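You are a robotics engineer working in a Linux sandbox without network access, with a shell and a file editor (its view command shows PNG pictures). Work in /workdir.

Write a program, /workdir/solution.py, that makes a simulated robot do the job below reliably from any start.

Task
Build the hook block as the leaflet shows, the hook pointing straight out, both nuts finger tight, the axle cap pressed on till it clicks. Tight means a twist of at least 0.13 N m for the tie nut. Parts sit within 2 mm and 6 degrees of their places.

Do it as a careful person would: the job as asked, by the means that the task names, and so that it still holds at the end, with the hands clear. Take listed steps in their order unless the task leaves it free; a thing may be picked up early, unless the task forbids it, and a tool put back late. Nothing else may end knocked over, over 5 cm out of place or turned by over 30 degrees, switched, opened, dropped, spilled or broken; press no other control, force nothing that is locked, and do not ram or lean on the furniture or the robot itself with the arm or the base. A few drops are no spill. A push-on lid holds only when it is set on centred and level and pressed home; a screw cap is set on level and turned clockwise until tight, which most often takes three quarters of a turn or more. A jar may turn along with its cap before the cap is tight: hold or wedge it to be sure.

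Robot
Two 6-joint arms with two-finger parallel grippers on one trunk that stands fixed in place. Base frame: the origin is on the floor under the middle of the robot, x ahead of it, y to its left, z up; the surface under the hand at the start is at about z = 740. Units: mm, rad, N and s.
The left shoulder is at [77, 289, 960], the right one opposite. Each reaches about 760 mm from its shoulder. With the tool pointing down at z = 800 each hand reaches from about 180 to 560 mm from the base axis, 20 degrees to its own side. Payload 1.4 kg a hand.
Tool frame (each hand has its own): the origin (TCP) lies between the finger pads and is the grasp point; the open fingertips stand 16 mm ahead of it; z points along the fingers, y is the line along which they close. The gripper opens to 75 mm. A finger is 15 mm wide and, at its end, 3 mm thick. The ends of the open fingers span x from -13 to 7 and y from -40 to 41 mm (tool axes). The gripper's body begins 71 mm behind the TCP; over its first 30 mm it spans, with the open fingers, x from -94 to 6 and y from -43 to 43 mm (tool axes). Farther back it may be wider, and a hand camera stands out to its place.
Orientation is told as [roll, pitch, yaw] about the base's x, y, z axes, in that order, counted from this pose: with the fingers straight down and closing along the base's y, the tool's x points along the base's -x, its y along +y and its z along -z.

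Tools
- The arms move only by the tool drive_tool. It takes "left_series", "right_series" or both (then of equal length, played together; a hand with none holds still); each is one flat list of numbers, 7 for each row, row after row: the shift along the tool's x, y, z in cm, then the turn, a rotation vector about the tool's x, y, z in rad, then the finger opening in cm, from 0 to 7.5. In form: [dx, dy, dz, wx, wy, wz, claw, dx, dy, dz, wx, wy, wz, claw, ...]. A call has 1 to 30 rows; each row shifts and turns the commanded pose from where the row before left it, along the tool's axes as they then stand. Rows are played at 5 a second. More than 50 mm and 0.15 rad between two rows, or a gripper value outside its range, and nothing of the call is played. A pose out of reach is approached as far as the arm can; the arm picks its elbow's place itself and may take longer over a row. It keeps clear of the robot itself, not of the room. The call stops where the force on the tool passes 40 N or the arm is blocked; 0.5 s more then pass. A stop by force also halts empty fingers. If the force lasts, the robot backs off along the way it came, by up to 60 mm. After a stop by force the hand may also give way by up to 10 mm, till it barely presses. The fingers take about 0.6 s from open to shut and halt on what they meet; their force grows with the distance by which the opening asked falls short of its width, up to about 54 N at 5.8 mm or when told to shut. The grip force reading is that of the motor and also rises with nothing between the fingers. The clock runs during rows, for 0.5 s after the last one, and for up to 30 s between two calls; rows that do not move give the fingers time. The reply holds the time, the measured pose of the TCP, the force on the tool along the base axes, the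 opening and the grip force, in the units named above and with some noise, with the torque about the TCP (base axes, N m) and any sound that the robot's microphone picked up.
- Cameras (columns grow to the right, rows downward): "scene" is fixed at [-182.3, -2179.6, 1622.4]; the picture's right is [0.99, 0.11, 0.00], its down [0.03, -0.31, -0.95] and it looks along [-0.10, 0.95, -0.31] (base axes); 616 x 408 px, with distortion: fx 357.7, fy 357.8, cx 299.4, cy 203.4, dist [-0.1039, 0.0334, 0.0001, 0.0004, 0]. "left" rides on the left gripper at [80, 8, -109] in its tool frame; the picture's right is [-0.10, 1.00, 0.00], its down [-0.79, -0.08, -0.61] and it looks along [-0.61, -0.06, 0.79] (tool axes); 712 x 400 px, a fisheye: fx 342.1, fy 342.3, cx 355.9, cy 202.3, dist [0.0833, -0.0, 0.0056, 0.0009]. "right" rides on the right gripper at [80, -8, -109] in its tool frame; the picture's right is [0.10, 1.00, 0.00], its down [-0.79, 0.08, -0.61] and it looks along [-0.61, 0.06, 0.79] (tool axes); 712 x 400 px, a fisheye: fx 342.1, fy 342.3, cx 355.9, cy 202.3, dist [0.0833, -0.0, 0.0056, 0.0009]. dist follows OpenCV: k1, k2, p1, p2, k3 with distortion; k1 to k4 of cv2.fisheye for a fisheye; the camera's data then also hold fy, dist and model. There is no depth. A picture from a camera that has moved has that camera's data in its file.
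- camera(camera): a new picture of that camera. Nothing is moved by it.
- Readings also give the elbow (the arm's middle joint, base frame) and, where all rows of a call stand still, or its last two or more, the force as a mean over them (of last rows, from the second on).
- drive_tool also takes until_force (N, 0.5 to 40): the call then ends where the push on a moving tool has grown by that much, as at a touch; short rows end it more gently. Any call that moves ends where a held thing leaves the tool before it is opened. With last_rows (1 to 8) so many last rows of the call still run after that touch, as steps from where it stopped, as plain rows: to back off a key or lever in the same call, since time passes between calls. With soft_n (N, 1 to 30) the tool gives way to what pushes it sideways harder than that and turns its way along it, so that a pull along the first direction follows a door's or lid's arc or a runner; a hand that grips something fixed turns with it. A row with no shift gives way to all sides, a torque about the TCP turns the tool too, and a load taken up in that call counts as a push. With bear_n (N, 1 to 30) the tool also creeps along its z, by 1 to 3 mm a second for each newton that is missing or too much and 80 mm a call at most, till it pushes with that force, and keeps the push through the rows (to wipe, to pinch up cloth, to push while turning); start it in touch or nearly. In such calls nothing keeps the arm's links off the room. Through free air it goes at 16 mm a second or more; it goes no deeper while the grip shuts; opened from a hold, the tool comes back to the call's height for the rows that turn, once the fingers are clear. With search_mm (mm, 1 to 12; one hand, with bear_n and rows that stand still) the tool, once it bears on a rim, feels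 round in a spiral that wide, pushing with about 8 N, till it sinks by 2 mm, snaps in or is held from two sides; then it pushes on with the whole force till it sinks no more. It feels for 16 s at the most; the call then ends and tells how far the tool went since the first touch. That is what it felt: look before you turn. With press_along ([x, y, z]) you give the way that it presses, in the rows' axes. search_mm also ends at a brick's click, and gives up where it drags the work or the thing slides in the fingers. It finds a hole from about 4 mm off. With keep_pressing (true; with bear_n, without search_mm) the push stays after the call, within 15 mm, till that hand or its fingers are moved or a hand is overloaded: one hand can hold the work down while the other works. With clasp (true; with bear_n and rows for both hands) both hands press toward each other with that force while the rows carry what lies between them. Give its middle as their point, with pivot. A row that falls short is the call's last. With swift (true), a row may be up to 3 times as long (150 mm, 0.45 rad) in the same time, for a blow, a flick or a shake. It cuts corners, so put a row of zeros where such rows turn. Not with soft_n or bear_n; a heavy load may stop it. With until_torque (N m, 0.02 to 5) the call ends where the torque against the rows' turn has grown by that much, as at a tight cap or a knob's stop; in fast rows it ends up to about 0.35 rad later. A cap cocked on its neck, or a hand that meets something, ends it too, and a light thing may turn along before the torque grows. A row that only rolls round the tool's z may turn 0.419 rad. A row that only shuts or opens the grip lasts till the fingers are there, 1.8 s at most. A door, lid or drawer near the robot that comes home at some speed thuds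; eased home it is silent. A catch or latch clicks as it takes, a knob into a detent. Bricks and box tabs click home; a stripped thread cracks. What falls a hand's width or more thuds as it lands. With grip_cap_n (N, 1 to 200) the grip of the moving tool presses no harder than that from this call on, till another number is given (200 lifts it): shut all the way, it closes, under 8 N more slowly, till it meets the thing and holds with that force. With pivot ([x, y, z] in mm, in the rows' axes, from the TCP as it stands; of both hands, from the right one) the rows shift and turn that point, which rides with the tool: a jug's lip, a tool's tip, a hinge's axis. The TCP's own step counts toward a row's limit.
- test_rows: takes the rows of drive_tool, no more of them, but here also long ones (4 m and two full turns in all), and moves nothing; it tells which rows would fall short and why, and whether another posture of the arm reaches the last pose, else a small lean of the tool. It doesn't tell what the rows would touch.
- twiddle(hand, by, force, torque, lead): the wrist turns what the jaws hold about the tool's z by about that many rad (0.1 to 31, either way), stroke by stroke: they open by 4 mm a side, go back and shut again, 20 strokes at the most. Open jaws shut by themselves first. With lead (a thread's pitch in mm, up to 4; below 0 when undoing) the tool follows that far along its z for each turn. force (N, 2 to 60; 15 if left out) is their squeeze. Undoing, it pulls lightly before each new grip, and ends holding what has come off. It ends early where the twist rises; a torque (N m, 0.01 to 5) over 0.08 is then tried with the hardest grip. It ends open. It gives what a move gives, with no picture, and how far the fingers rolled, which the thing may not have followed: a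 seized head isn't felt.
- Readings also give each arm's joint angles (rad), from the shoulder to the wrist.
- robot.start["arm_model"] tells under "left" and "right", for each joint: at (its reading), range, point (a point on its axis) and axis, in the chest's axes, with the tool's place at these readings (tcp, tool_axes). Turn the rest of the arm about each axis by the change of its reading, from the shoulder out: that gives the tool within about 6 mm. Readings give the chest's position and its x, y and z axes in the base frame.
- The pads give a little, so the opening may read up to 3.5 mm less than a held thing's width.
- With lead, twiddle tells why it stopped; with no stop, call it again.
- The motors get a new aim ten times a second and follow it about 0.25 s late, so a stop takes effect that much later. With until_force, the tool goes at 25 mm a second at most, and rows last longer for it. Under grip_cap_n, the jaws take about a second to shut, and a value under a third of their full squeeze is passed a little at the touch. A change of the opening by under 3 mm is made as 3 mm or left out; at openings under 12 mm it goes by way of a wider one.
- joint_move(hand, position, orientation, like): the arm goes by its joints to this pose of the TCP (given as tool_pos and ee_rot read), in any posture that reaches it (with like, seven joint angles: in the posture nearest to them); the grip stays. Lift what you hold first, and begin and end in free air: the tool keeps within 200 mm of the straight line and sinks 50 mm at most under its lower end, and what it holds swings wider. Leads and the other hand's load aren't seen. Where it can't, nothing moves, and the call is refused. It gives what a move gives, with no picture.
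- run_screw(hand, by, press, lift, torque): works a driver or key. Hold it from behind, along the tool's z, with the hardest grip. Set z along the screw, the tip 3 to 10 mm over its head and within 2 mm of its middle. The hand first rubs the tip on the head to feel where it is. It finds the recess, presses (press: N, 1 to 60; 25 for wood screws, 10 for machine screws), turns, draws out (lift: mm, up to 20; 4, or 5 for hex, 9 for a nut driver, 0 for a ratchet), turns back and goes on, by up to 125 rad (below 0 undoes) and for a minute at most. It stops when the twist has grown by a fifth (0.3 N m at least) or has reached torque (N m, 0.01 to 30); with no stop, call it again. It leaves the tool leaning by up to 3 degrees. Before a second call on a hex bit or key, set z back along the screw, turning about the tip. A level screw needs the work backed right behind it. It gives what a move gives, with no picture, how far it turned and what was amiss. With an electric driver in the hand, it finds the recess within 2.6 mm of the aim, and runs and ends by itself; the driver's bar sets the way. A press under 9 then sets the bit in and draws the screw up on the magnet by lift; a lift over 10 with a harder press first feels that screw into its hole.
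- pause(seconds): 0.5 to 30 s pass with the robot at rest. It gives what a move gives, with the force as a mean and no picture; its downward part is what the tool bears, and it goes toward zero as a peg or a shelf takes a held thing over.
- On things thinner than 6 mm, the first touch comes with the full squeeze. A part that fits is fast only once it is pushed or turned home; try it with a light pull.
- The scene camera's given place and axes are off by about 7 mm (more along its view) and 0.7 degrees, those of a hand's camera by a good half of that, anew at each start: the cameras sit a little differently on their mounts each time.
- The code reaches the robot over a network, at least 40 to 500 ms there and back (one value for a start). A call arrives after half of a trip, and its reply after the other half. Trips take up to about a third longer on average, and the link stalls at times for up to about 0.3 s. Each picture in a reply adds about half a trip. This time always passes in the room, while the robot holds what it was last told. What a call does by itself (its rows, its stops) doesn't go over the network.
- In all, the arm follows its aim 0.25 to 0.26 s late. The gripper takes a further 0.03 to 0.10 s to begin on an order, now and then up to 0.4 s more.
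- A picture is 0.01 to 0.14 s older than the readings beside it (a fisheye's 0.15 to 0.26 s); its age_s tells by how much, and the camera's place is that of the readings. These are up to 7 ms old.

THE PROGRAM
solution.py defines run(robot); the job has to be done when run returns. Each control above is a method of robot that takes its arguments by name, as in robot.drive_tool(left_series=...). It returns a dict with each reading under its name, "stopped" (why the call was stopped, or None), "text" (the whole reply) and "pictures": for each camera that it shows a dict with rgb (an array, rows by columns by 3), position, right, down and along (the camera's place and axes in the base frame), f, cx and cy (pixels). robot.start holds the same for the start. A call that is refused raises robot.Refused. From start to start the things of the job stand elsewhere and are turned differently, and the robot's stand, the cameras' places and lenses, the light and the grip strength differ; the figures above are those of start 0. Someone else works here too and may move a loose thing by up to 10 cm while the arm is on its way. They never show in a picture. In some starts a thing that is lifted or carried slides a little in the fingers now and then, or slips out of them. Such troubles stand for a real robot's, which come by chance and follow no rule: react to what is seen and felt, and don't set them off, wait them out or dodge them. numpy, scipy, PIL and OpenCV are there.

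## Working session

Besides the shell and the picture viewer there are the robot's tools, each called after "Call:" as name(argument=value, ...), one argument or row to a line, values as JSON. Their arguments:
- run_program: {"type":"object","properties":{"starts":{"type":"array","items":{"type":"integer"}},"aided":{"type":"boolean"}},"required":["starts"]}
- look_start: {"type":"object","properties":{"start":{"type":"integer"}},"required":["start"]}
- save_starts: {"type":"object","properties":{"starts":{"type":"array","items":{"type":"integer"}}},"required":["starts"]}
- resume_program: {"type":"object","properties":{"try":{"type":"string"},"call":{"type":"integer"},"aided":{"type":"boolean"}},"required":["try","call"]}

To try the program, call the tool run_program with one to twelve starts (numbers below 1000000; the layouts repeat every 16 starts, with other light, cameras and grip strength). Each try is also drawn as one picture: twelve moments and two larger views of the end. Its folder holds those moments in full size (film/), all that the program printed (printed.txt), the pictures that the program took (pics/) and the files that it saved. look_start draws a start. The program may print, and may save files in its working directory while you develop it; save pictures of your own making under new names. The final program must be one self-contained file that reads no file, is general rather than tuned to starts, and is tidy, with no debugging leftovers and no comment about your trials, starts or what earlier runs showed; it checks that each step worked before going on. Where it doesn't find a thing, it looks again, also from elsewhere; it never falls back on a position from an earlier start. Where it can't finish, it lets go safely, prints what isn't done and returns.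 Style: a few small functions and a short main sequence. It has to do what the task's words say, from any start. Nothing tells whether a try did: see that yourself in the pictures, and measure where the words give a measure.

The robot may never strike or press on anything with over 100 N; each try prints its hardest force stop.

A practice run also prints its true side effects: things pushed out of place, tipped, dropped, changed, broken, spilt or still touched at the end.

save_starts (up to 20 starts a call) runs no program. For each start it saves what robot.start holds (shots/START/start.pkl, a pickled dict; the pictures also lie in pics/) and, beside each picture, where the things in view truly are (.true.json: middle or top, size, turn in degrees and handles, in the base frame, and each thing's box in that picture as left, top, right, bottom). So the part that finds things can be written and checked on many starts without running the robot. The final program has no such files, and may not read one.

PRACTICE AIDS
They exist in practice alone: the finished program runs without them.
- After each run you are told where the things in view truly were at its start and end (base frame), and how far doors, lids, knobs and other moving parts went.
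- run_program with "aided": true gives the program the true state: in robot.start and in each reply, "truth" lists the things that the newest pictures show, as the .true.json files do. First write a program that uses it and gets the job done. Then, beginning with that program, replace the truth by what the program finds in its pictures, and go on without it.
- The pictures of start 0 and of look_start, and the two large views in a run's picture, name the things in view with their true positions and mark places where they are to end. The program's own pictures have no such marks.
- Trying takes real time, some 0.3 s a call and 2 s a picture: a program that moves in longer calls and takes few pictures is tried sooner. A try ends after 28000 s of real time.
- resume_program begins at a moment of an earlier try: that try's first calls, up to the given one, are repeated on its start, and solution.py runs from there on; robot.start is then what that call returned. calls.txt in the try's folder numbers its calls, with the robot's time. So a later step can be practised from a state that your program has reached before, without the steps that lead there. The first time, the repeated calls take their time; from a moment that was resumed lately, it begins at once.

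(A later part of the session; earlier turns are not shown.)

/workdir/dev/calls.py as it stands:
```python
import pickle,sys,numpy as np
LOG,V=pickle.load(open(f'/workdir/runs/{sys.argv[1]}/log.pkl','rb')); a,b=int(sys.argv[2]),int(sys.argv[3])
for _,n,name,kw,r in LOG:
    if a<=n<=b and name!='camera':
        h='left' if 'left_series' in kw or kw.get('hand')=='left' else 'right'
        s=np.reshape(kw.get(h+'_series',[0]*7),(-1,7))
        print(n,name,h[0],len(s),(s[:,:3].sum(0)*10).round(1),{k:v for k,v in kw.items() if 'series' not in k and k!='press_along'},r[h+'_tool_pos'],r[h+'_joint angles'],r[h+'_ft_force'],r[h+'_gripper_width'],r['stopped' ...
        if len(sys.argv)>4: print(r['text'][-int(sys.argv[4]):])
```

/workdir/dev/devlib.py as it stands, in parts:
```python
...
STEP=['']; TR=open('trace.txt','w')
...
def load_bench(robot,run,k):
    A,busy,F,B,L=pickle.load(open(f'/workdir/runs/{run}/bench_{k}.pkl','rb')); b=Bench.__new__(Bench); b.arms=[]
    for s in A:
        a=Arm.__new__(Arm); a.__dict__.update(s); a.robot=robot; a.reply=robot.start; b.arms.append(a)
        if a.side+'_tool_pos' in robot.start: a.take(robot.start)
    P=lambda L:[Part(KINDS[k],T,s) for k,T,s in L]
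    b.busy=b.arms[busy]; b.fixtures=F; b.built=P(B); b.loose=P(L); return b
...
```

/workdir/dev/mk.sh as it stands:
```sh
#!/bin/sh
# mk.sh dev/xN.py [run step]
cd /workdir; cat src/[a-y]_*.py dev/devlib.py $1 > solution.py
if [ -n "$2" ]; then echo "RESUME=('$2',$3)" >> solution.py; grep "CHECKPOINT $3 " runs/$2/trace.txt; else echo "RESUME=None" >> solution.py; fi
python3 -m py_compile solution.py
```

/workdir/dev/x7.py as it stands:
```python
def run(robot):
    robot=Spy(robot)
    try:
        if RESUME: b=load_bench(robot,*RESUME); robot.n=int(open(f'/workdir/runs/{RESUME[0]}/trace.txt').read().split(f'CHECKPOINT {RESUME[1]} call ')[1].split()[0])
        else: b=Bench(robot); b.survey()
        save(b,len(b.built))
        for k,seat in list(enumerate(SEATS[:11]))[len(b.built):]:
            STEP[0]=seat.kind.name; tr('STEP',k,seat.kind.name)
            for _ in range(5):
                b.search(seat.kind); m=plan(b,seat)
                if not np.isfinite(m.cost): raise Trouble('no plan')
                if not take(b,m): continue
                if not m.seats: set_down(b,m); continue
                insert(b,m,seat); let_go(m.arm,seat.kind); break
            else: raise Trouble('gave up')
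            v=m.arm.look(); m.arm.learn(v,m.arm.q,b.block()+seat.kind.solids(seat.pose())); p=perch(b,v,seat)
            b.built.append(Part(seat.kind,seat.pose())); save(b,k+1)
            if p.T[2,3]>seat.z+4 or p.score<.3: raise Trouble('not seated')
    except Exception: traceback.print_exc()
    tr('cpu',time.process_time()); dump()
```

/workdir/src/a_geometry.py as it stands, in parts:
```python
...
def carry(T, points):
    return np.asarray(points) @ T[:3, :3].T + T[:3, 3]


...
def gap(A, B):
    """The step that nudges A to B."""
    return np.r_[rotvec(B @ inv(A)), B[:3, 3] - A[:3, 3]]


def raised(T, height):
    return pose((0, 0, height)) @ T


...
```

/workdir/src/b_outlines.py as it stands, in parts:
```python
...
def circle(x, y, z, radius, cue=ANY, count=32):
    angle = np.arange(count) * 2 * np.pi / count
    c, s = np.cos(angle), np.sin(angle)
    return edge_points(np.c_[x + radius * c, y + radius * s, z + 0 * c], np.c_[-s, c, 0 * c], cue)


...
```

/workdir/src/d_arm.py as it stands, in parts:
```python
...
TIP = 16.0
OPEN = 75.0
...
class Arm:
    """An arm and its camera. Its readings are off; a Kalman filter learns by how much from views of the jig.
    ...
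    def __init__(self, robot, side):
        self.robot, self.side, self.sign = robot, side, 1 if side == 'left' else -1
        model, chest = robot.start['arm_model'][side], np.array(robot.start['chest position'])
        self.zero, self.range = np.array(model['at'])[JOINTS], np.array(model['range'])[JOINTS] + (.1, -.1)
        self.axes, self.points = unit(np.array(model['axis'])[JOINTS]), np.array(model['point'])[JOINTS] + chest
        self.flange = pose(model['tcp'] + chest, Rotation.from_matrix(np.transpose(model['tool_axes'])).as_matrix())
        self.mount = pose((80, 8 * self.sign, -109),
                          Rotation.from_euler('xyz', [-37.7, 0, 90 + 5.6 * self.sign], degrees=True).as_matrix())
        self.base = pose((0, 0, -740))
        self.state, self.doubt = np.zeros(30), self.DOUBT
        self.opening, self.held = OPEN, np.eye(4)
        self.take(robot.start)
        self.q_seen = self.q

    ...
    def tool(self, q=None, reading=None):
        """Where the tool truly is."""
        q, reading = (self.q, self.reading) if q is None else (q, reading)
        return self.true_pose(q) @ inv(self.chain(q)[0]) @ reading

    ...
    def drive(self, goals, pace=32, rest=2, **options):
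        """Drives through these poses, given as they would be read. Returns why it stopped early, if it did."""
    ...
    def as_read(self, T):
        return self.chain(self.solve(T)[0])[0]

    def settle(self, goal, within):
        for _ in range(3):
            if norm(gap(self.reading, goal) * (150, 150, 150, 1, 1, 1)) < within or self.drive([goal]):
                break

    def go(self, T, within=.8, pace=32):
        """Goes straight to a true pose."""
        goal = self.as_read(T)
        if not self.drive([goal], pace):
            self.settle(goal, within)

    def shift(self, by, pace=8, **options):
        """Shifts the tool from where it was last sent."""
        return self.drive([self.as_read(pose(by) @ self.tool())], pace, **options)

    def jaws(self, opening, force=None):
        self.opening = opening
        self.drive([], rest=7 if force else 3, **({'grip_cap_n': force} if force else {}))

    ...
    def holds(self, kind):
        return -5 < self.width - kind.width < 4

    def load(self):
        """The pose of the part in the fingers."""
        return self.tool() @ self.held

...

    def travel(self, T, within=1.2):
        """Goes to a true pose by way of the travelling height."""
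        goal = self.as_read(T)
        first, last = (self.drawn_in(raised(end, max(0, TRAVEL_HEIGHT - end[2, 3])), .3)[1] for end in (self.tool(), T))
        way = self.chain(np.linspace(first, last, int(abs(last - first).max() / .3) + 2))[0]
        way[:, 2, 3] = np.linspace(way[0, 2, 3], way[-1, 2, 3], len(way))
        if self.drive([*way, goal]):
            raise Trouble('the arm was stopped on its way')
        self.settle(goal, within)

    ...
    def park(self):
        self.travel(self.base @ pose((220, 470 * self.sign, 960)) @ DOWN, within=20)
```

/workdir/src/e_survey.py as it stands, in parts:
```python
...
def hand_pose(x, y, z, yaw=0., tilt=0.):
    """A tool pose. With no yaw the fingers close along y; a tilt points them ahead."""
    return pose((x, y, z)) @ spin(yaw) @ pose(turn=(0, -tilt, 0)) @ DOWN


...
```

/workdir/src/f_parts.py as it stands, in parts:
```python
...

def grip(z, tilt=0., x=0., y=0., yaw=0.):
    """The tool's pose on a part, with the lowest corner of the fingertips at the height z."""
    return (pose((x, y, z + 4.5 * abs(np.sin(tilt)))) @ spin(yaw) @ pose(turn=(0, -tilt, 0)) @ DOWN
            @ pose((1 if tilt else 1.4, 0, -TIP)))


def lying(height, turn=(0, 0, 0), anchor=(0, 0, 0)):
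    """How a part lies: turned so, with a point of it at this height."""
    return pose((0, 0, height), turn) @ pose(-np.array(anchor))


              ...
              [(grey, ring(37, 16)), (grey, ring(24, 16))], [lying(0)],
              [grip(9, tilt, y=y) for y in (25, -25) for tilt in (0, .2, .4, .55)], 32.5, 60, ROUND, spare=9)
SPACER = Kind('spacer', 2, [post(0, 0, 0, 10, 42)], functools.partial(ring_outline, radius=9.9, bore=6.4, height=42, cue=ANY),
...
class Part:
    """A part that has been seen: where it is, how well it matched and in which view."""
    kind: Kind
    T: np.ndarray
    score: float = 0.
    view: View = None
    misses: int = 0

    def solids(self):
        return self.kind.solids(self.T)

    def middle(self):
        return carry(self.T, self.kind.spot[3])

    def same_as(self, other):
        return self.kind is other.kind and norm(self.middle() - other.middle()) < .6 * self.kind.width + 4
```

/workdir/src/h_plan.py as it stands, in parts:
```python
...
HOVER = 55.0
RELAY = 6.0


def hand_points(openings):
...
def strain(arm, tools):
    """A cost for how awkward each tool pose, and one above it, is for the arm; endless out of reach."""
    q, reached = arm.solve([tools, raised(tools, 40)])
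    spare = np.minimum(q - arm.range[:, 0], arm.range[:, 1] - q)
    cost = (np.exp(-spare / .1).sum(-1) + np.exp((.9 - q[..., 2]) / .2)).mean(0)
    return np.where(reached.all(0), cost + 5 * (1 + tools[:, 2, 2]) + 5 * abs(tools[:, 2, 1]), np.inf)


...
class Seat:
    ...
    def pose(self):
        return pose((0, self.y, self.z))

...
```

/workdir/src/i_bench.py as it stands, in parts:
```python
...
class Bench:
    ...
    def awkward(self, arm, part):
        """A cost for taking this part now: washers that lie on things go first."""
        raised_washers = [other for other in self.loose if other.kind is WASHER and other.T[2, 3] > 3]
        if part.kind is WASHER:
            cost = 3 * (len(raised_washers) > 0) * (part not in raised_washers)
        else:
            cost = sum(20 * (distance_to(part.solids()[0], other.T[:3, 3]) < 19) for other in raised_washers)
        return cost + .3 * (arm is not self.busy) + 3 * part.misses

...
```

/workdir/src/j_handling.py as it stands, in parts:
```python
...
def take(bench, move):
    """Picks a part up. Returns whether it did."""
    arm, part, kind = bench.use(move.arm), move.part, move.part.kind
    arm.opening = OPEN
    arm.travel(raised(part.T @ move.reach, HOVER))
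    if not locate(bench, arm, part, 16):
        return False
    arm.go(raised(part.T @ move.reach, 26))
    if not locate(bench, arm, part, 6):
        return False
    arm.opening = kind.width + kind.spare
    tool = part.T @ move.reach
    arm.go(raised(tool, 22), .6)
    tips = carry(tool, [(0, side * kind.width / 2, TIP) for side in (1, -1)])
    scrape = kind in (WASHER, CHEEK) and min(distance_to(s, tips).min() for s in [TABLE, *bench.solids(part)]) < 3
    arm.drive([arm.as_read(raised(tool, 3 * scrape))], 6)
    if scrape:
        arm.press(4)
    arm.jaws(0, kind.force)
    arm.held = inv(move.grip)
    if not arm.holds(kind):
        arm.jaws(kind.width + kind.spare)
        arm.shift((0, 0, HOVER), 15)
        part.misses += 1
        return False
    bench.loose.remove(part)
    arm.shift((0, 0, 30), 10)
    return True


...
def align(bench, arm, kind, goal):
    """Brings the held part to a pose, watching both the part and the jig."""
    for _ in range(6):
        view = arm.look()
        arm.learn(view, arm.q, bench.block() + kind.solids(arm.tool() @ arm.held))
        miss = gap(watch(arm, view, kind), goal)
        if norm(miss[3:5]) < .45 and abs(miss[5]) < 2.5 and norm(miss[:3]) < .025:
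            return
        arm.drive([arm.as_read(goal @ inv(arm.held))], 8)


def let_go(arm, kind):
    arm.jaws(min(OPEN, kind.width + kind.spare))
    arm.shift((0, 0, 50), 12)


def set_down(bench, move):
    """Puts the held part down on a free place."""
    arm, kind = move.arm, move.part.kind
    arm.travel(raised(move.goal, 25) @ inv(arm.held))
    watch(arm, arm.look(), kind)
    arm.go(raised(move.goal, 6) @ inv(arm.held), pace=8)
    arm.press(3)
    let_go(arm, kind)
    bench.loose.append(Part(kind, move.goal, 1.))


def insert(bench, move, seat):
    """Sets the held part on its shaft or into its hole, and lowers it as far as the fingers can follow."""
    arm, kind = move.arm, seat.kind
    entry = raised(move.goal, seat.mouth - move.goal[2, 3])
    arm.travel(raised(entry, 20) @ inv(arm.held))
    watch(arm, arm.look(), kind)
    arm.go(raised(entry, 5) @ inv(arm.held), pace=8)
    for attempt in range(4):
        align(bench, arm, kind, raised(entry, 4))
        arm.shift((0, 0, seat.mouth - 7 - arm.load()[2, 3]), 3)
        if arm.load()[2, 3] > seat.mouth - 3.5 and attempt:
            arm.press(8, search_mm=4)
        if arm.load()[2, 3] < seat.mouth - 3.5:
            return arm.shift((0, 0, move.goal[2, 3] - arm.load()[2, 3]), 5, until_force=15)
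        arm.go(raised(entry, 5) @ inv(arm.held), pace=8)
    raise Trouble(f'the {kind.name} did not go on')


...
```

Call:
resume_program(
  try="015_start0",
  call=38,
  aided=true,
)

```text
start 0: the program ran to its end; ended at 177 s after 422 calls; force stops 0; side effects: none; picture: runs/017_start0/film.png
truly, at the start (base frame, mm): sheave washer middle [367.0, 284.0, 741.0], turned -46.0 degrees; sheave bush middle [322.0, 18.0, 748.0], turned -3.0 degrees; rope sheave middle [382.0, 99.0, 748.0], turned -84.0 degrees; sheave washer middle [284.0, 250.0, 757.0], turned -105.0 degrees; sheave bush middle [534.0, 301.0, 748.0], turned 163.0 degrees; rope sheave middle [266.0, 238.0, 748.0], turned 80.0 degrees; sheave washer middle [428.0, 65.0, 750.0], turned -133.0 degrees; spacer tube middle [233.0, 24.0, 761.0], turned -116.0 degrees; spacer tube middle [325.0, -241.0, 761.0], turned -165.0 degrees; crosshead with hook middle [547.0, -262.0, 759.0], turned -85.0 degrees; drilled cheek middle [531.0, -440.0, 760.0], turned -64.0 degrees; tie nut middle [289.0, -305.0, 746.0], turned 132.0 degrees; tie nut middle [356.0, -558.0, 746.0], turned -174.0 degrees; axle cap middle [319.0, -137.0, 746.0], turned -132.0 degrees; studded cheek middle [415.0, -129.0, 786.0], turned -90.0 degrees; long washer rest middle [500.0, 140.0, 748.0], turned -90.0 degrees
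truly, at the end (base frame, mm): sheave washer middle [367.0, 284.0, 741.0], turned -46.0 degrees; sheave bush middle [322.0, 18.0, 748.0], turned -3.0 degrees; rope sheave middle [382.0, 99.0, 748.0], turned -84.0 degrees; sheave washer middle [284.0, 250.0, 757.0], turned -105.0 degrees; sheave bush middle [534.0, 301.0, 748.0], turned 163.0 degrees; rope sheave middle [266.0, 238.0, 748.0], turned 80.0 degrees; sheave washer middle [428.0, 65.0, 750.0], turned -133.0 degrees; spacer tube middle [233.0, 24.0, 761.0], turned -116.0 degrees; spacer tube middle [325.0, -241.0, 761.0], turned -165.0 degrees; crosshead with hook middle [547.0, -262.0, 759.0], turned -85.0 degrees; drilled cheek middle [531.0, -440.0, 760.0], turned -64.0 degrees; tie nut middle [289.0, -305.0, 746.0], turned 132.0 degrees; tie nut middle [356.0, -558.0, 746.0], turned -174.0 degrees; axle cap middle [319.0, -137.0, 746.0], turned -132.0 degrees; long washer rest middle [500.0, 140.0, 748.0], turned -90.0 degrees; hook rest middle [400.0, -390.0, 748.0], turned -90.0 degrees
every row is in reach
```

```bash
cd /workdir && python3 - <<'EOF'
import pickle,re,collections,numpy as np
np.set_printoptions(linewidth=200,suppress=True,precision=2)
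O=pickle.load(open('runs/017_start0/tests.pkl','rb'))
print(collections.Counter(re.sub(r'[\d.]+','N',t)[:150] for _,_,t in O).most_common(6))
bad=[o for o in O if 'every row' not in o[2]]; good=[o for o in O if 'every row' in o[2]]
print(len(bad),len(good))
for T,q,t in sorted(bad,key=lambda o:o[1][2])[:45]:
    print(T[:3,3].round(),q,'cam',(T@[80,8,-109,1])[:3].round(),'wr',(T@[-44,0,-200,1])[:3].round(),re.findall(r'short by ([\d.]+)',t)[-1:], 'body' in t)
print('good')
for T,q,t in sorted(good,key=lambda o:-o[1][2])[:12]:
    print(T[:3,3].round(),q,'cam',(T@[80,8,-109,1])[:3].round(),'wr',(T@[-44,0,-200,1])[:3].round())
EOF
```

```text
[('every row is in reach', 369), ("left hand would fall short: row N (row N: the arm would meet the robot's body; short by N mm and N rad; no clear posture reaches the last pose from he", 51)]
51 369
[ 223. -183.  766.] [1.27 1.07 1.04 0.91 1.89 1.27] cam [ 111. -176.  842.] wr [ 197. -179.  969.] ['62.0'] True
[ 260. -136.  763.] [1.29 1.04 1.18 0.96 2.26 1.64] cam [ 134. -171.  796.] wr [ 172. -165.  945.] ['80.0'] True
[204. -84. 831.] [ 1.45  0.95  1.19  1.25  1.96 -1.01] cam [229. -77. 964.] wr [ 103. -162.  992.] ['81.0'] True
[ 247. -136.  765.] [1.19 0.91 1.36 0.73 1.89 1.21] cam [ 135. -130.  840.] wr [ 221. -132.  968.] ['55.0'] True
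[ 258. -126.  764.] [1.16 0.87 1.44 0.64 1.86 1.07] cam [ 147. -108.  839.] wr [ 232. -118.  967.] ['47.0'] True
[ 221. -207.  768.] [ 1.2   0.9   1.46  0.23  1.26 -0.38] cam [245. -81. 810.] wr [ 239. -128.  956.] ['6.0'] True
[ 197. -158.  766.] [1.28 0.83 1.53 0.43 1.7  0.48] cam [125. -68. 838.] wr [ 182. -127.  968.] ['74.0'] True
[239.   5. 761.] [ 1.16  0.85  1.6   0.89  1.68 -0.68] cam [265.  54. 884.] wr [222. -80. 946.] ['10.0'] True
[202. -11. 760.] [ 1.41  0.91  1.6   0.93  1.92 -0.88] cam [226.  -2. 893.] wr [ 115. -105.  920.] ['69.0'] True
[210.  24. 762.] [ 1.15  0.81  1.67  0.89  1.62 -0.39] cam [222.  77. 886.] wr [221. -65. 946.] ['18.0'] True
[ 260. -118.  762.] [1.27 0.8  1.68 0.36 2.21 1.14] cam [ 129. -103.  794.] wr [ 166. -108.  944.] ['83.0'] True
[205. -79. 765.] [1.15 0.74 1.69 0.66 1.7  1.27] cam [110. -80. 861.] wr [220. -73. 969.] ['8.0'] True
[205. -54. 829.] [ 1.48  0.64  1.74  0.83  2.02 -1.38] cam [230. -54. 962.] wr [ 82. -86. 990.] ['93.0'] True
[ 223. -180.  765.] [ 1.32  0.79  1.76 -0.04  1.94  0.53] cam [127. -88. 793.] wr [ 152. -110.  944.] ['92.0'] True
[ 199. -141.  835.] [1.32 0.55 1.76 0.33 1.86 0.58] cam [107. -53. 883.] wr [ 150.  -89. 1027.] ['15.0'] True
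[ 199. -152.  765.] [1.33 0.74 1.76 0.16 1.88 0.62] cam [104. -68. 813.] wr [ 149. -102.  957.] ['115.0'] True
[294. -18. 761.] [0.97 0.67 1.84 0.5  1.89 1.21] cam [184. -38. 837.] wr [268. -22. 965.] ['7.0'] True
[230.  44. 760.] [ 1.16  0.7   1.88  0.73  1.71 -0.83] cam [264.  88. 883.] wr [200. -37. 945.] ['25.0'] True
[219. -88. 832.] [1.33 0.47 1.93 0.36 2.17 1.01] cam [ 93. -51. 864.] wr [ 128.  -61. 1013.] ['12.0'] True
[221.  12. 761.] [ 1.14  0.62  1.94  0.58  1.52 -0.88] cam [268.  82. 867.] wr [210. -24. 963.] ['31.0'] True
[212. -31. 764.] [ 1.06  0.55  2.07  0.29  1.2  -0.9 ] cam [272.  72. 829.] wr [237.   6. 963.] ['28.0'] True
[220.  18. 762.] [1.01 0.51 2.12 0.34 1.6  0.46] cam [144.  80. 856.] wr [234.  21. 967.] ['18.0'] True
[197. -79. 765.] [ 1.11  0.56  2.12 -0.02  1.15 -0.59] cam [237.  44. 806.] wr [224.  -1. 953.] ['30.0'] True
[218. -72. 764.] [ 1.11  0.54  2.19 -0.16  1.36 -0.21] cam [206.  56. 807.] wr [214.   7. 953.] ['17.0'] True
[197.  93. 761.] [ 1.    0.45  2.25  0.45  1.52 -0.26] cam [185. 173. 869.] wr [219.  54. 961.] ['28.0'] True
[206.  46. 761.] [1.1  0.42 2.28 0.4  1.91 1.44] cam [ 98.  15. 837.] wr [182.  38. 964.] ['46.0'] True
[235.  87. 761.] [0.82 0.39 2.33 0.3  1.67 0.85] cam [140.  94. 857.] wr [249.  93. 965.] ['15.0'] True
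[285.   8. 830.] [ 1.01  0.2   2.38 -0.09  1.9   0.46] cam [170.  73. 860.] wr [ 200.   58. 1010.] ['13.0'] True
[221.  92. 760.] [0.97 0.35 2.39 0.39 1.91 1.53] cam [123.  38. 836.] wr [200.  78. 963.] ['41.0'] True
[198. 125. 760.] [ 1.01  0.35  2.43  0.38  1.52 -0.81] cam [230. 203. 866.] wr [197.  86. 961.] ['31.0'] True
[259. 158. 756.] [ 0.94  0.39  2.49  0.29  1.78 -1.49] cam [307. 188. 879.] wr [196. 102. 943.] ['18.0'] True
[220. 445. 762.] [-0.93  0.3   2.5   0.35  1.55  1.07] cam [245. 371. 872.] wr [200. 489. 960.] ['5.0'] True
[263.  19. 759.] [ 1.05  0.42  2.53 -0.46  1.9   0.47] cam [150.  88. 789.] wr [180.  71. 939.] ['46.0'] True
[203.  80. 761.] [ 0.9   0.26  2.55  0.03  1.26 -0.68] cam [222. 197. 828.] wr [215. 121. 962.] ['23.0'] True
[208. 218. 826.] [ 1.13  0.12  2.57  0.7   1.96 -1.03] cam [230. 230. 959.] wr [135. 112. 985.] ['39.0'] True
[205. 260. 901.] [ 0.29 -0.66  2.58  0.89  1.72  0.48] cam [ 92. 247. 974.] wr [ 175.  260. 1103.] ['15.0'] True
[280. 400. 760.] [-0.5   0.22  2.63 -0.    1.3  -0.66] cam [169. 432. 829.] wr [245. 412. 961.] ['22.0'] True
[272. 148. 757.] [ 0.88  0.3   2.65 -0.11  2.21  1.12] cam [145. 113. 789.] wr [182. 120. 939.] ['40.0'] True
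[239. 367. 760.] [-0.44  0.16  2.67  0.31  1.74  1.53] cam [271. 275. 854.] wr [238. 377. 964.] ['8.0'] True
[206. 289. 830.] [ 0.19 -0.3   2.69  0.8   1.92  1.66] cam [187. 178. 904.] wr [ 206.  260. 1032.] ['11.0'] True
[202. 267. 758.] [ 0.4   0.15  2.73  0.27  1.54 -0.76] cam [181. 346. 866.] wr [226. 232. 959.] ['19.0'] True
[253. 279. 758.] [ 0.16  0.08  2.8  -0.01  1.81  0.77] cam [157. 219. 832.] wr [229. 264. 961.] ['34.0'] True
[210. 268. 759.] [ 0.24  0.05  2.81  0.33  1.34 -1.75] cam [260. 359. 846.] wr [214. 270. 964.] ['28.0'] True
[205. 304. 758.] [ 0.23  0.09  2.81  0.25  1.54 -1.22] cam [205. 387. 865.] wr [215. 265. 959.] ['22.0'] True
[310. 379. 760.] [-0.54  0.26  2.82 -0.51  1.05 -0.62] cam [184. 420. 785.] wr [211. 409. 936.] ['3.0'] True
good
[264. 146. 760.] [ 0.53  0.2   2.8  -0.4   1.31 -0.32] cam [196. 255. 804.] wr [226. 213. 950.]
[250. 247. 761.] [-0.03  0.13  2.8   0.05  0.97 -1.24] cam [220. 372. 803.] wr [231. 325. 949.]
[328. 237. 828.] [ 0.3  -0.16  2.77 -0.17  1.77  0.28] cam [196. 242. 857.] wr [ 229.  240. 1007.]
[219. 215. 831.] [ 0.37 -0.35  2.73  0.46  1.29 -0.62] cam [169. 321. 899.] wr [ 207.  253. 1032.]
[260.  96. 831.] [ 0.65 -0.11  2.73 -0.17  1.25 -0.29] cam [206. 217. 856.] wr [ 218.  192. 1007.]
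[285. 378. 831.] [-0.49 -0.23  2.72  0.15  1.22 -0.51] cam [160. 403. 876.] wr [ 211.  393. 1021.]
[279. 410. 831.] [-0.6  -0.2   2.7   0.13  1.25 -0.47] cam [152. 414. 876.] wr [ 204.  412. 1021.]
[301. 315. 757.] [ 0.12  0.22  2.69 -0.06  2.05  1.02] cam [223. 217. 807.] wr [261. 260. 950.]
[258.  48. 761.] [ 0.8   0.37  2.69 -0.62  1.32 -0.21] cam [209. 172. 786.] wr [221. 145. 937.]
[235. 412. 759.] [-0.48  0.17  2.68  0.17  1.92  1.22] cam [245. 298. 832.] wr [240. 382. 961.]
[254. 278. 759.] [ 0.14  0.18  2.65  0.34  1.34 -1.66] cam [286. 376. 846.] wr [257. 280. 963.]
[215. 326. 760.] [-0.31  0.22  2.65  0.3   1.54  0.41] cam [151. 283. 871.] wr [251. 361. 959.]
```

```bash
cd /workdir && cat > dev/t_body.py <<'EOF'
exec(open('/workdir/dev/hdr.py').read())
O=pickle.load(open('runs/017_start0/tests.pkl','rb'))
bad=np.array(['every row' not in o[2] for o in O]); T=np.array([o[0] for o in O]); q=np.array([o[1] for o in O])
w=(T@[-44,0,-200,1])[:,:3]; c=(T@[80,0,-109,1])[:,:3]
st=pickle.load(open('runs/015_start0/bench_0.pkl','rb'))[0][1]; print(st['points'],st['flange'][:3,3])
# picture: q0 vs elbow
im=np.full((600,1200,3),255,'u1')
for k in range(len(O)):
    col=(255,0,0) if bad[k] else (0,160,0)
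    cv2.circle(im,(int((q[k,0]+1.2)*200),int(600-(q[k,2]-.5)*240)),3,col,-1)
    cv2.circle(im,(int(600+(w[k,1]+400)*.6),int(600-w[k,0])),3,col,-1)
cv2.imwrite('tmp/a.png',im[...,::-1])
for q0 in(.8,.9,.95,1):
  for e in(2.45,2.55,2.6):
    ok=(q[:,0]<q0)&(q[:,2]<e); print(q0,e,'bad passed',(ok&bad).sum(),'good refused',(~ok&~bad).sum())
EOF
python3 dev/t_body.py
```

```text
[[  59.8  299.9  919.2]
 [  76.5  288.9  960.1]
 [ 151.4  239.5 1208.4]
 [ 362.   100.7 1211.5]
 [ 395.1   78.8 1137.6]
 [ 362.3  100.6 1102.2]] [318.8 100.9 971. ]
0.8 2.45 bad passed 0 good refused 126
0.8 2.55 bad passed 1 good refused 103
0.8 2.6 bad passed 2 good refused 98
0.9 2.45 bad passed 1 good refused 107
0.9 2.55 bad passed 2 good refused 83
0.9 2.6 bad passed 4 good refused 78
0.95 2.45 bad passed 1 good refused 93
0.95 2.55 bad passed 3 good refused 69
0.95 2.6 bad passed 5 good refused 64
1 2.45 bad passed 4 good refused 86
1 2.55 bad passed 6 good refused 62
1 2.6 bad passed 8 good refused 57
```

View /workdir/tmp/a.png

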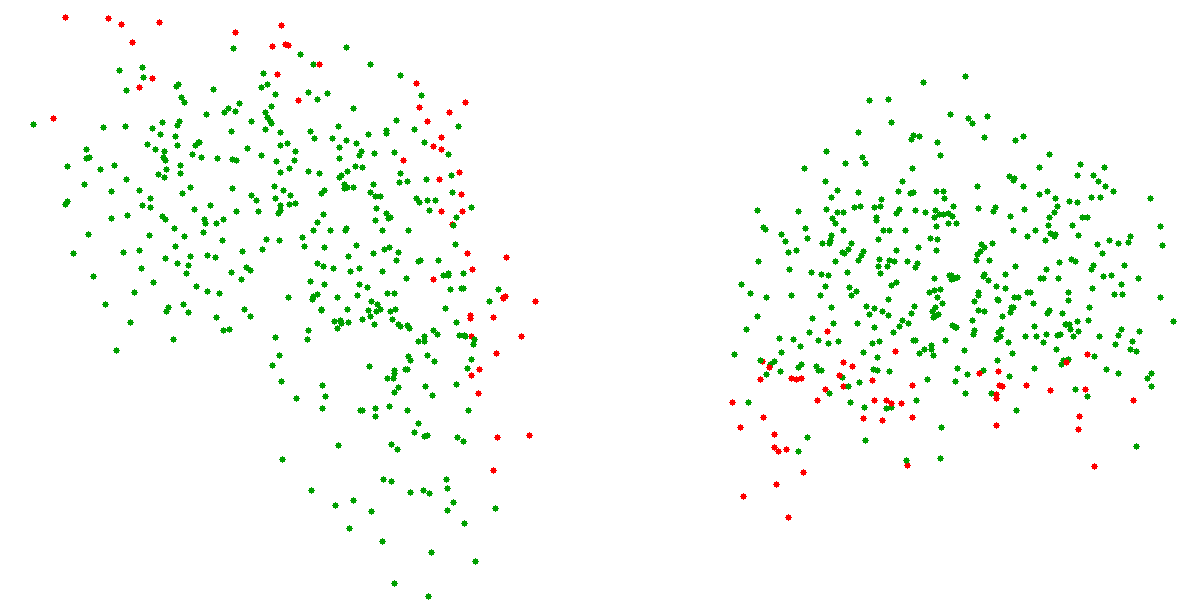

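```bash
cd /workdir
python3 - <<'EOF'
p='/workdir/src/d_arm.py'; s=open(p).read()
a=s.index('    def settle('); b=s.index('    def shift(')
s=s[:a]+'''    def go(self, T, within=.6):
        """Goes to a true pose. Each approach ends downwards, so the joints' friction acts as in a further descent."""
        goal = self.as_read(T)
        for _ in range(4):
            self.drive([raised(goal, 6), goal], 10)
            if norm(gap(self.reading, goal) * (100, 100, 100, 1, 1, .5)) < within:
                break

'''+s[b:]
s=s.replace("def travel(self, T, within=1.2):","def travel(self, T):").replace("        self.settle(goal, within)\n","").replace(", within=20)",")")
open(p,'w').write(s)
p='/workdir/src/e_survey.py'; s=open(p).read()
s=s.replace(", within=20)",")")
open(p,'w').write(s)
p='/workdir/src/f_parts.py'; s=open(p).read()
a=s.index('def grip('); b=s.index('def lying')
s=s[:a]+'''def grip(z, tilt=0., x=0., y=0., yaw=0.):
    """The tool's pose on a part, with the lowest spot of the fingertips at this place."""
    lowest = -1.4 + 5.4 * np.clip(tilt / .3, -1, 1)
    return hand_pose(x, y, z, yaw, tilt) @ pose((-lowest, 0, -TIP))


'''+s[b:]
s=s.replace("[grip(9, tilt, y=y) for y in (25, -25) for tilt in (0, .2, .4, .55)]","[grip(9, tilt, -4 * np.clip(tilt / .3, -1, 1), y) for y in (25, -25) for tilt in (0, .2, .4, .55, -.2)]")
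open(p,'w').write(s)
p='/workdir/src/h_plan.py'; s=open(p).read()
s=s.replace('''    cost = (np.exp(-spare / .1).sum(-1) + np.exp((.9 - q[..., 2]) / .2)).mean(0)
''','''    cost = (np.exp(-spare / .1).sum(-1) + np.exp((.9 - q[..., 2]) / .2) + np.exp((q[..., 2] - 2.5) / .07)).mean(0)
    cost += np.exp((265 - (inv(arm.base) @ tools @ WRIST)[:, 0]) / 15)
    cost += sum(10 * np.exp(-norm(q[0] - bad, axis=1) / .4) for bad in arm.failed)
''').replace("RELAY = 6.0\n","RELAY = 6.0\nWRIST = (-44, 0, -200, 1)\n")
open(p,'w').write(s)
p='/workdir/src/d_arm.py'; s=open(p).read()
s=s.replace("self.opening, self.held = OPEN, np.eye(4)","self.opening, self.held, self.failed = OPEN, np.eye(4), []")
open(p,'w').write(s)
p='/workdir/src/j_handling.py'; s=open(p).read()
s=s.replace("arm.go(raised(part.T @ move.reach, 26))","arm.go(raised(part.T @ move.reach, 26), 2)")
s=s.replace("    arm.go(raised(tool, 22), .6)\n","    arm.go(raised(tool, 22))\n")
s=s.replace('''    arm.jaws(0, kind.force)
    arm.held = inv(move.grip)
    if not arm.holds(kind):
        arm.jaws(kind.width + kind.spare)
        arm.shift((0, 0, HOVER), 15)
        part.misses += 1
''','''    if norm(gap(arm.tool(), tool)[3:]) < 7:
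        arm.jaws(0, kind.force)
    arm.held = inv(move.grip)
    if not arm.holds(kind):
        arm.failed.append(arm.q)
        let_go(arm, kind)
''')
s=s.replace("        arm.drive([arm.as_read(goal @ inv(arm.held))], 8)\n","        arm.go(goal @ inv(arm.held), .4)\n")
s=s.replace(", pace=8)",")")
s=s.replace("arm.go(raised(entry, 5) @","arm.go(raised(entry, 4) @")
s=s.replace("norm(miss[3:5]) < .45","norm(miss[3:5]) < .6")
s=s.replace("return arm.shift((0, 0, move.goal[2, 3] - arm.load()[2, 3]), 5, until_force=15)","return arm.shift((0, 0, min(0, move.goal[2, 3] - arm.load()[2, 3])), 5, until_force=15)")
open(p,'w').write(s)
p='/workdir/src/i_bench.py'; s=open(p).read()
s=s.replace(" + 3 * part.misses","")
open(p,'w').write(s)
p='/workdir/src/f_parts.py'; s=open(p).read()
s=s.replace("    misses: int = 0\n","")
open(p,'w').write(s)
p='/workdir/dev/devlib.py'; s=open(p).read()
s=s.replace("a=Arm.__new__(Arm); a.__dict__.update(s); a.robot=robot; a.reply=robot.start; b.arms","a=Arm.__new__(Arm); a.failed=[]; a.__dict__.update(s); a.robot=robot; a.reply=robot.start; b.arms")
open(p,'w').write(s)
EOF
grep -n "x=0., y=0." src/f_parts.py; python3 - <<'EOF'
exec(open('/workdir/dev/hdr.py').read())
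for t in (0,.2,.4,-.2):
    G=grip(9,t,-4*np.clip(t/.3,-1,1),25); print(t,carry(G,[(4.3,0,16),(-7.15,0,16),(-12.8,0,9),(4.3,0,9)]).round(1).tolist())
EOF
```

```text
63:def grip(z, tilt=0., x=0., y=0., yaw=0.):
0 [[-5.7, 25.0, 9.0], [5.8, 25.0, 9.0], [11.4, 25.0, 16.0], [-5.7, 25.0, 16.0]]
0.2 [[-4.7, 25.0, 8.6], [6.5, 25.0, 10.9], [10.6, 25.0, 18.8], [-6.1, 25.0, 15.4]]
0.4 [[-4.3, 25.0, 8.9], [6.3, 25.0, 13.3], [8.7, 25.0, 22.0], [-7.0, 25.0, 15.3]]
-0.2 [[-6.4, 25.0, 10.8], [4.8, 25.0, 8.6], [11.7, 25.0, 14.3], [-5.1, 25.0, 17.7]]
```

```bash
cd /workdir && dev/mk.sh dev/x7.py
```

```text
(no output)
```

Call:
run_program(
  starts=[0,6,12],
  aided=true,
)

```text
start 0: the program ran to its end; ended at 369 s after 187 calls; force stops 0; side effects: none; picture: runs/018_start0/film.png
truly, at the start (base frame, mm): sheave washer middle [367.0, 284.0, 741.0], turned -46.0 degrees; sheave bush middle [322.0, 18.0, 748.0], turned -3.0 degrees; rope sheave middle [382.0, 99.0, 748.0], turned -84.0 degrees; sheave washer middle [284.0, 250.0, 757.0], turned -105.0 degrees; sheave bush middle [534.0, 301.0, 748.0], turned 163.0 degrees; rope sheave middle [266.0, 238.0, 748.0], turned 80.0 degrees; sheave washer middle [428.0, 65.0, 750.0], turned -133.0 degrees; spacer tube middle [233.0, 24.0, 761.0], turned -116.0 degrees; spacer tube middle [325.0, -241.0, 761.0], turned -165.0 degrees; crosshead with hook middle [547.0, -262.0, 759.0], turned -85.0 degrees; drilled cheek middle [531.0, -440.0, 760.0], turned -64.0 degrees; tie nut middle [289.0, -305.0, 746.0], turned 132.0 degrees; tie nut middle [356.0, -558.0, 746.0], turned -174.0 degrees; axle cap middle [319.0, -137.0, 746.0], turned -132.0 degrees; studded cheek middle [415.0, -129.0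, 786.0], turned -90.0 degrees; long washer rest middle [500.0, 140.0, 748.0], turned -90.0 degrees
truly, at the end (base frame, mm): sheave washer middle [367.0, 284.0, 741.0], turned -46.0 degrees; sheave bush middle [415.0, -105.0, 767.0], turned 21.0 degrees; rope sheave middle [415.0, -105.0, 767.0], turned -94.0 degrees; sheave washer middle [432.0, -128.0, 776.0], turned 138.0 degrees; sheave bush middle [534.0, 301.0, 748.0], turned 163.0 degrees; rope sheave middle [265.0, 238.0, 748.0], turned 80.0 degrees; spacer tube middle [233.0, 24.0, 761.0], turned -116.0 degrees; spacer tube middle [325.0, -241.0, 761.0], turned -165.0 degrees; crosshead with hook middle [547.0, -262.0, 759.0], turned -85.0 degrees; drilled cheek middle [531.0, -440.0, 760.0], turned -64.0 degrees; tie nut middle [289.0, -305.0, 746.0], turned 132.0 degrees; tie nut middle [356.0, -558.0, 746.0], turned -174.0 degrees; axle cap middle [319.0, -137.0, 746.0], turned -132.0 degrees; studded cheek middle [415.0, -129.0, 786.0], turned -90.0 degrees; long washer rest middle [500.0, 140.0, 748.0], turned -90.0 degrees; hook rest middle [400.0, -390.0, 748.0], turned -90.0 degrees
Traceback (most recent call last):
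  File "solution.py", line 1262, in run
    if p.T[2,3]>seat.z+4 or p.score<.3: raise Trouble('not seated')
                                        ^^^^^^^^^^^^^^^^^^^^^^^^^^^
<run_path>.Trouble: not seated

start 6: the program ran to its end; ended at 526 s after 309 calls; force stops 0; side effects: none; picture: runs/018_start6/film.png
truly, at the start (base frame, mm): sheave washer middle [354.0, 355.0, 741.0], turned -52.0 degrees; rope sheave middle [219.0, 190.0, 748.0], turned 85.0 degrees; sheave washer middle [445.0, 22.0, 741.0], turned -22.0 degrees; sheave bush middle [554.0, 96.0, 748.0], turned 113.0 degrees; rope sheave middle [332.0, 253.0, 748.0], turned -88.0 degrees; sheave washer middle [293.0, 100.0, 741.0], turned -78.0 degrees; spacer tube middle [308.0, 176.0, 761.0], turned -110.0 degrees; spacer tube middle [321.0, -257.0, 761.0], turned -145.0 degrees; crosshead with hook middle [488.0, -104.0, 759.0], turned 130.0 degrees; drilled cheek middle [465.0, -381.0, 760.0], turned -105.0 degrees; tie nut middle [467.0, -209.0, 746.0], turned 55.0 degrees; tie nut middle [269.0, -114.0, 746.0], turned 6.0 degrees; axle cap middle [221.0, -263.0, 746.0], turned 93.0 degrees; studded cheek middle [365.0, -79.0, 786.0], turned -90.0 degrees; long washer rest middle [450.0, 190.0, 748.0], turned -90.0 degrees; hook rest middle [350.0, -340.0, 748.0], turned -90.0 degrees
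truly, at the end (base frame, mm): rope sheave middle [364.0, -55.0, 786.0], turned 164.0 degrees; sheave washer middle [365.0, -55.0, 795.0], turned -99.0 degrees; rope sheave middle [365.0, -55.0, 767.0], turned -28.0 degrees; spacer tube middle [308.0, 176.0, 761.0], turned -110.0 degrees; spacer tube middle [365.0, -109.0, 777.0], turned -9.0 degrees; crosshead with hook middle [488.0, -104.0, 759.0], turned 130.0 degrees; drilled cheek middle [465.0, -381.0, 760.0], turned -105.0 degrees; tie nut middle [467.0, -209.0, 746.0], turned 55.0 degrees; tie nut middle [269.0, -114.0, 746.0], turned 6.0 degrees; axle cap middle [221.0, -263.0, 746.0], turned 93.0 degrees; studded cheek middle [365.0, -79.0, 786.0], turned -90.0 degrees; hook rest middle [350.0, -340.0, 748.0], turned -90.0 degrees; cheek rest middle [465.0, -381.0, 748.0], turned -105.0 degrees; leaflet middle [686.0, -157.0, 873.0], turned -85.0 degrees; long washer rest middle [450.0, 190.0, 748.0], turned -90.0 degrees
Traceback (most recent call last):
  File "solution.py", line 1262, in run
    if p.T[2,3]>seat.z+4 or p.score<.3: raise Trouble('not seated')
                                        ^^^^^^^^^^^^^^^^^^^^^^^^^^^
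<run_path>.Trouble: not seated

start 12: the program ran to its end; ended at 396 s after 209 calls; force stops 0; side effects: none; picture: runs/018_start12/film.png
truly, at the start (base frame, mm): sheave washer middle [557.0, 95.0, 741.0], turned 170.0 degrees; sheave bush middle [289.0, -121.0, 748.0], turned -60.0 degrees; rope sheave middle [334.0, 153.0, 748.0], turned -140.0 degrees; sheave washer middle [485.0, -47.0, 746.0], turned -134.0 degrees; sheave bush middle [238.0, 293.0, 748.0], turned 102.0 degrees; rope sheave middle [342.0, 306.0, 748.0], turned -71.0 degrees; sheave washer middle [348.0, 55.0, 741.0], turned 166.0 degrees; spacer tube middle [262.0, -334.0, 761.0], turned -162.0 degrees; spacer tube middle [510.0, -104.0, 761.0], turned -149.0 degrees; crosshead with hook middle [402.0, -380.0, 764.0], turned -7.0 degrees; drilled cheek middle [559.0, -399.0, 760.0], turned -101.0 degrees; tie nut middle [263.0, -466.0, 746.0], turned -9.0 degrees; tie nut middle [279.0, -208.0, 746.0], turned 30.0 degrees; axle cap middle [616.0, -248.0, 746.0], turned -73.0 degrees; hook rest middle [400.0, -340.0, 748.0], turned -90.0 degrees; studded cheek middle [415.0, -79.0, 786.0], turned -90.0 degrees
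truly, at the end (base frame, mm): sheave washer middle [557.0, 95.0, 741.0], turned 170.0 degrees; rope sheave middle [416.0, -55.0, 767.0], turned -149.0 degrees; sheave bush middle [415.0, -55.0, 786.0], turned 165.0 degrees; rope sheave middle [342.0, 306.0, 748.0], turned -71.0 degrees; sheave washer middle [415.0, -55.0, 776.0], turned 121.0 degrees; spacer tube middle [262.0, -334.0, 761.0], turned -162.0 degrees; spacer tube middle [510.0, -104.0, 761.0], turned -149.0 degrees; crosshead with hook middle [402.0, -380.0, 764.0], turned -7.0 degrees; drilled cheek middle [559.0, -399.0, 760.0], turned -101.0 degrees; tie nut middle [263.0, -466.0, 746.0], turned -9.0 degrees; tie nut middle [279.0, -208.0, 746.0], turned 30.0 degrees; axle cap middle [616.0, -248.0, 746.0], turned -73.0 degrees; studded cheek middle [415.0, -79.0, 786.0], turned -90.0 degrees; long washer rest middle [500.0, 190.0, 748.0], turned -90.0 degrees; hook rest middle [400.0, -340.0, 748.0], turned -90.0 degrees; leaflet middle [759.0, 12.0, 873.0], turned -80.0 degrees
Traceback (most recent call last):
  File "solution.py", line 1262, in run
    if p.T[2,3]>seat.z+4 or p.score<.3: raise Trouble('not seated')
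                                        ^^^^^^^^^^^^^^^^^^^^^^^^^^^
<run_path>.Trouble: not seated
```

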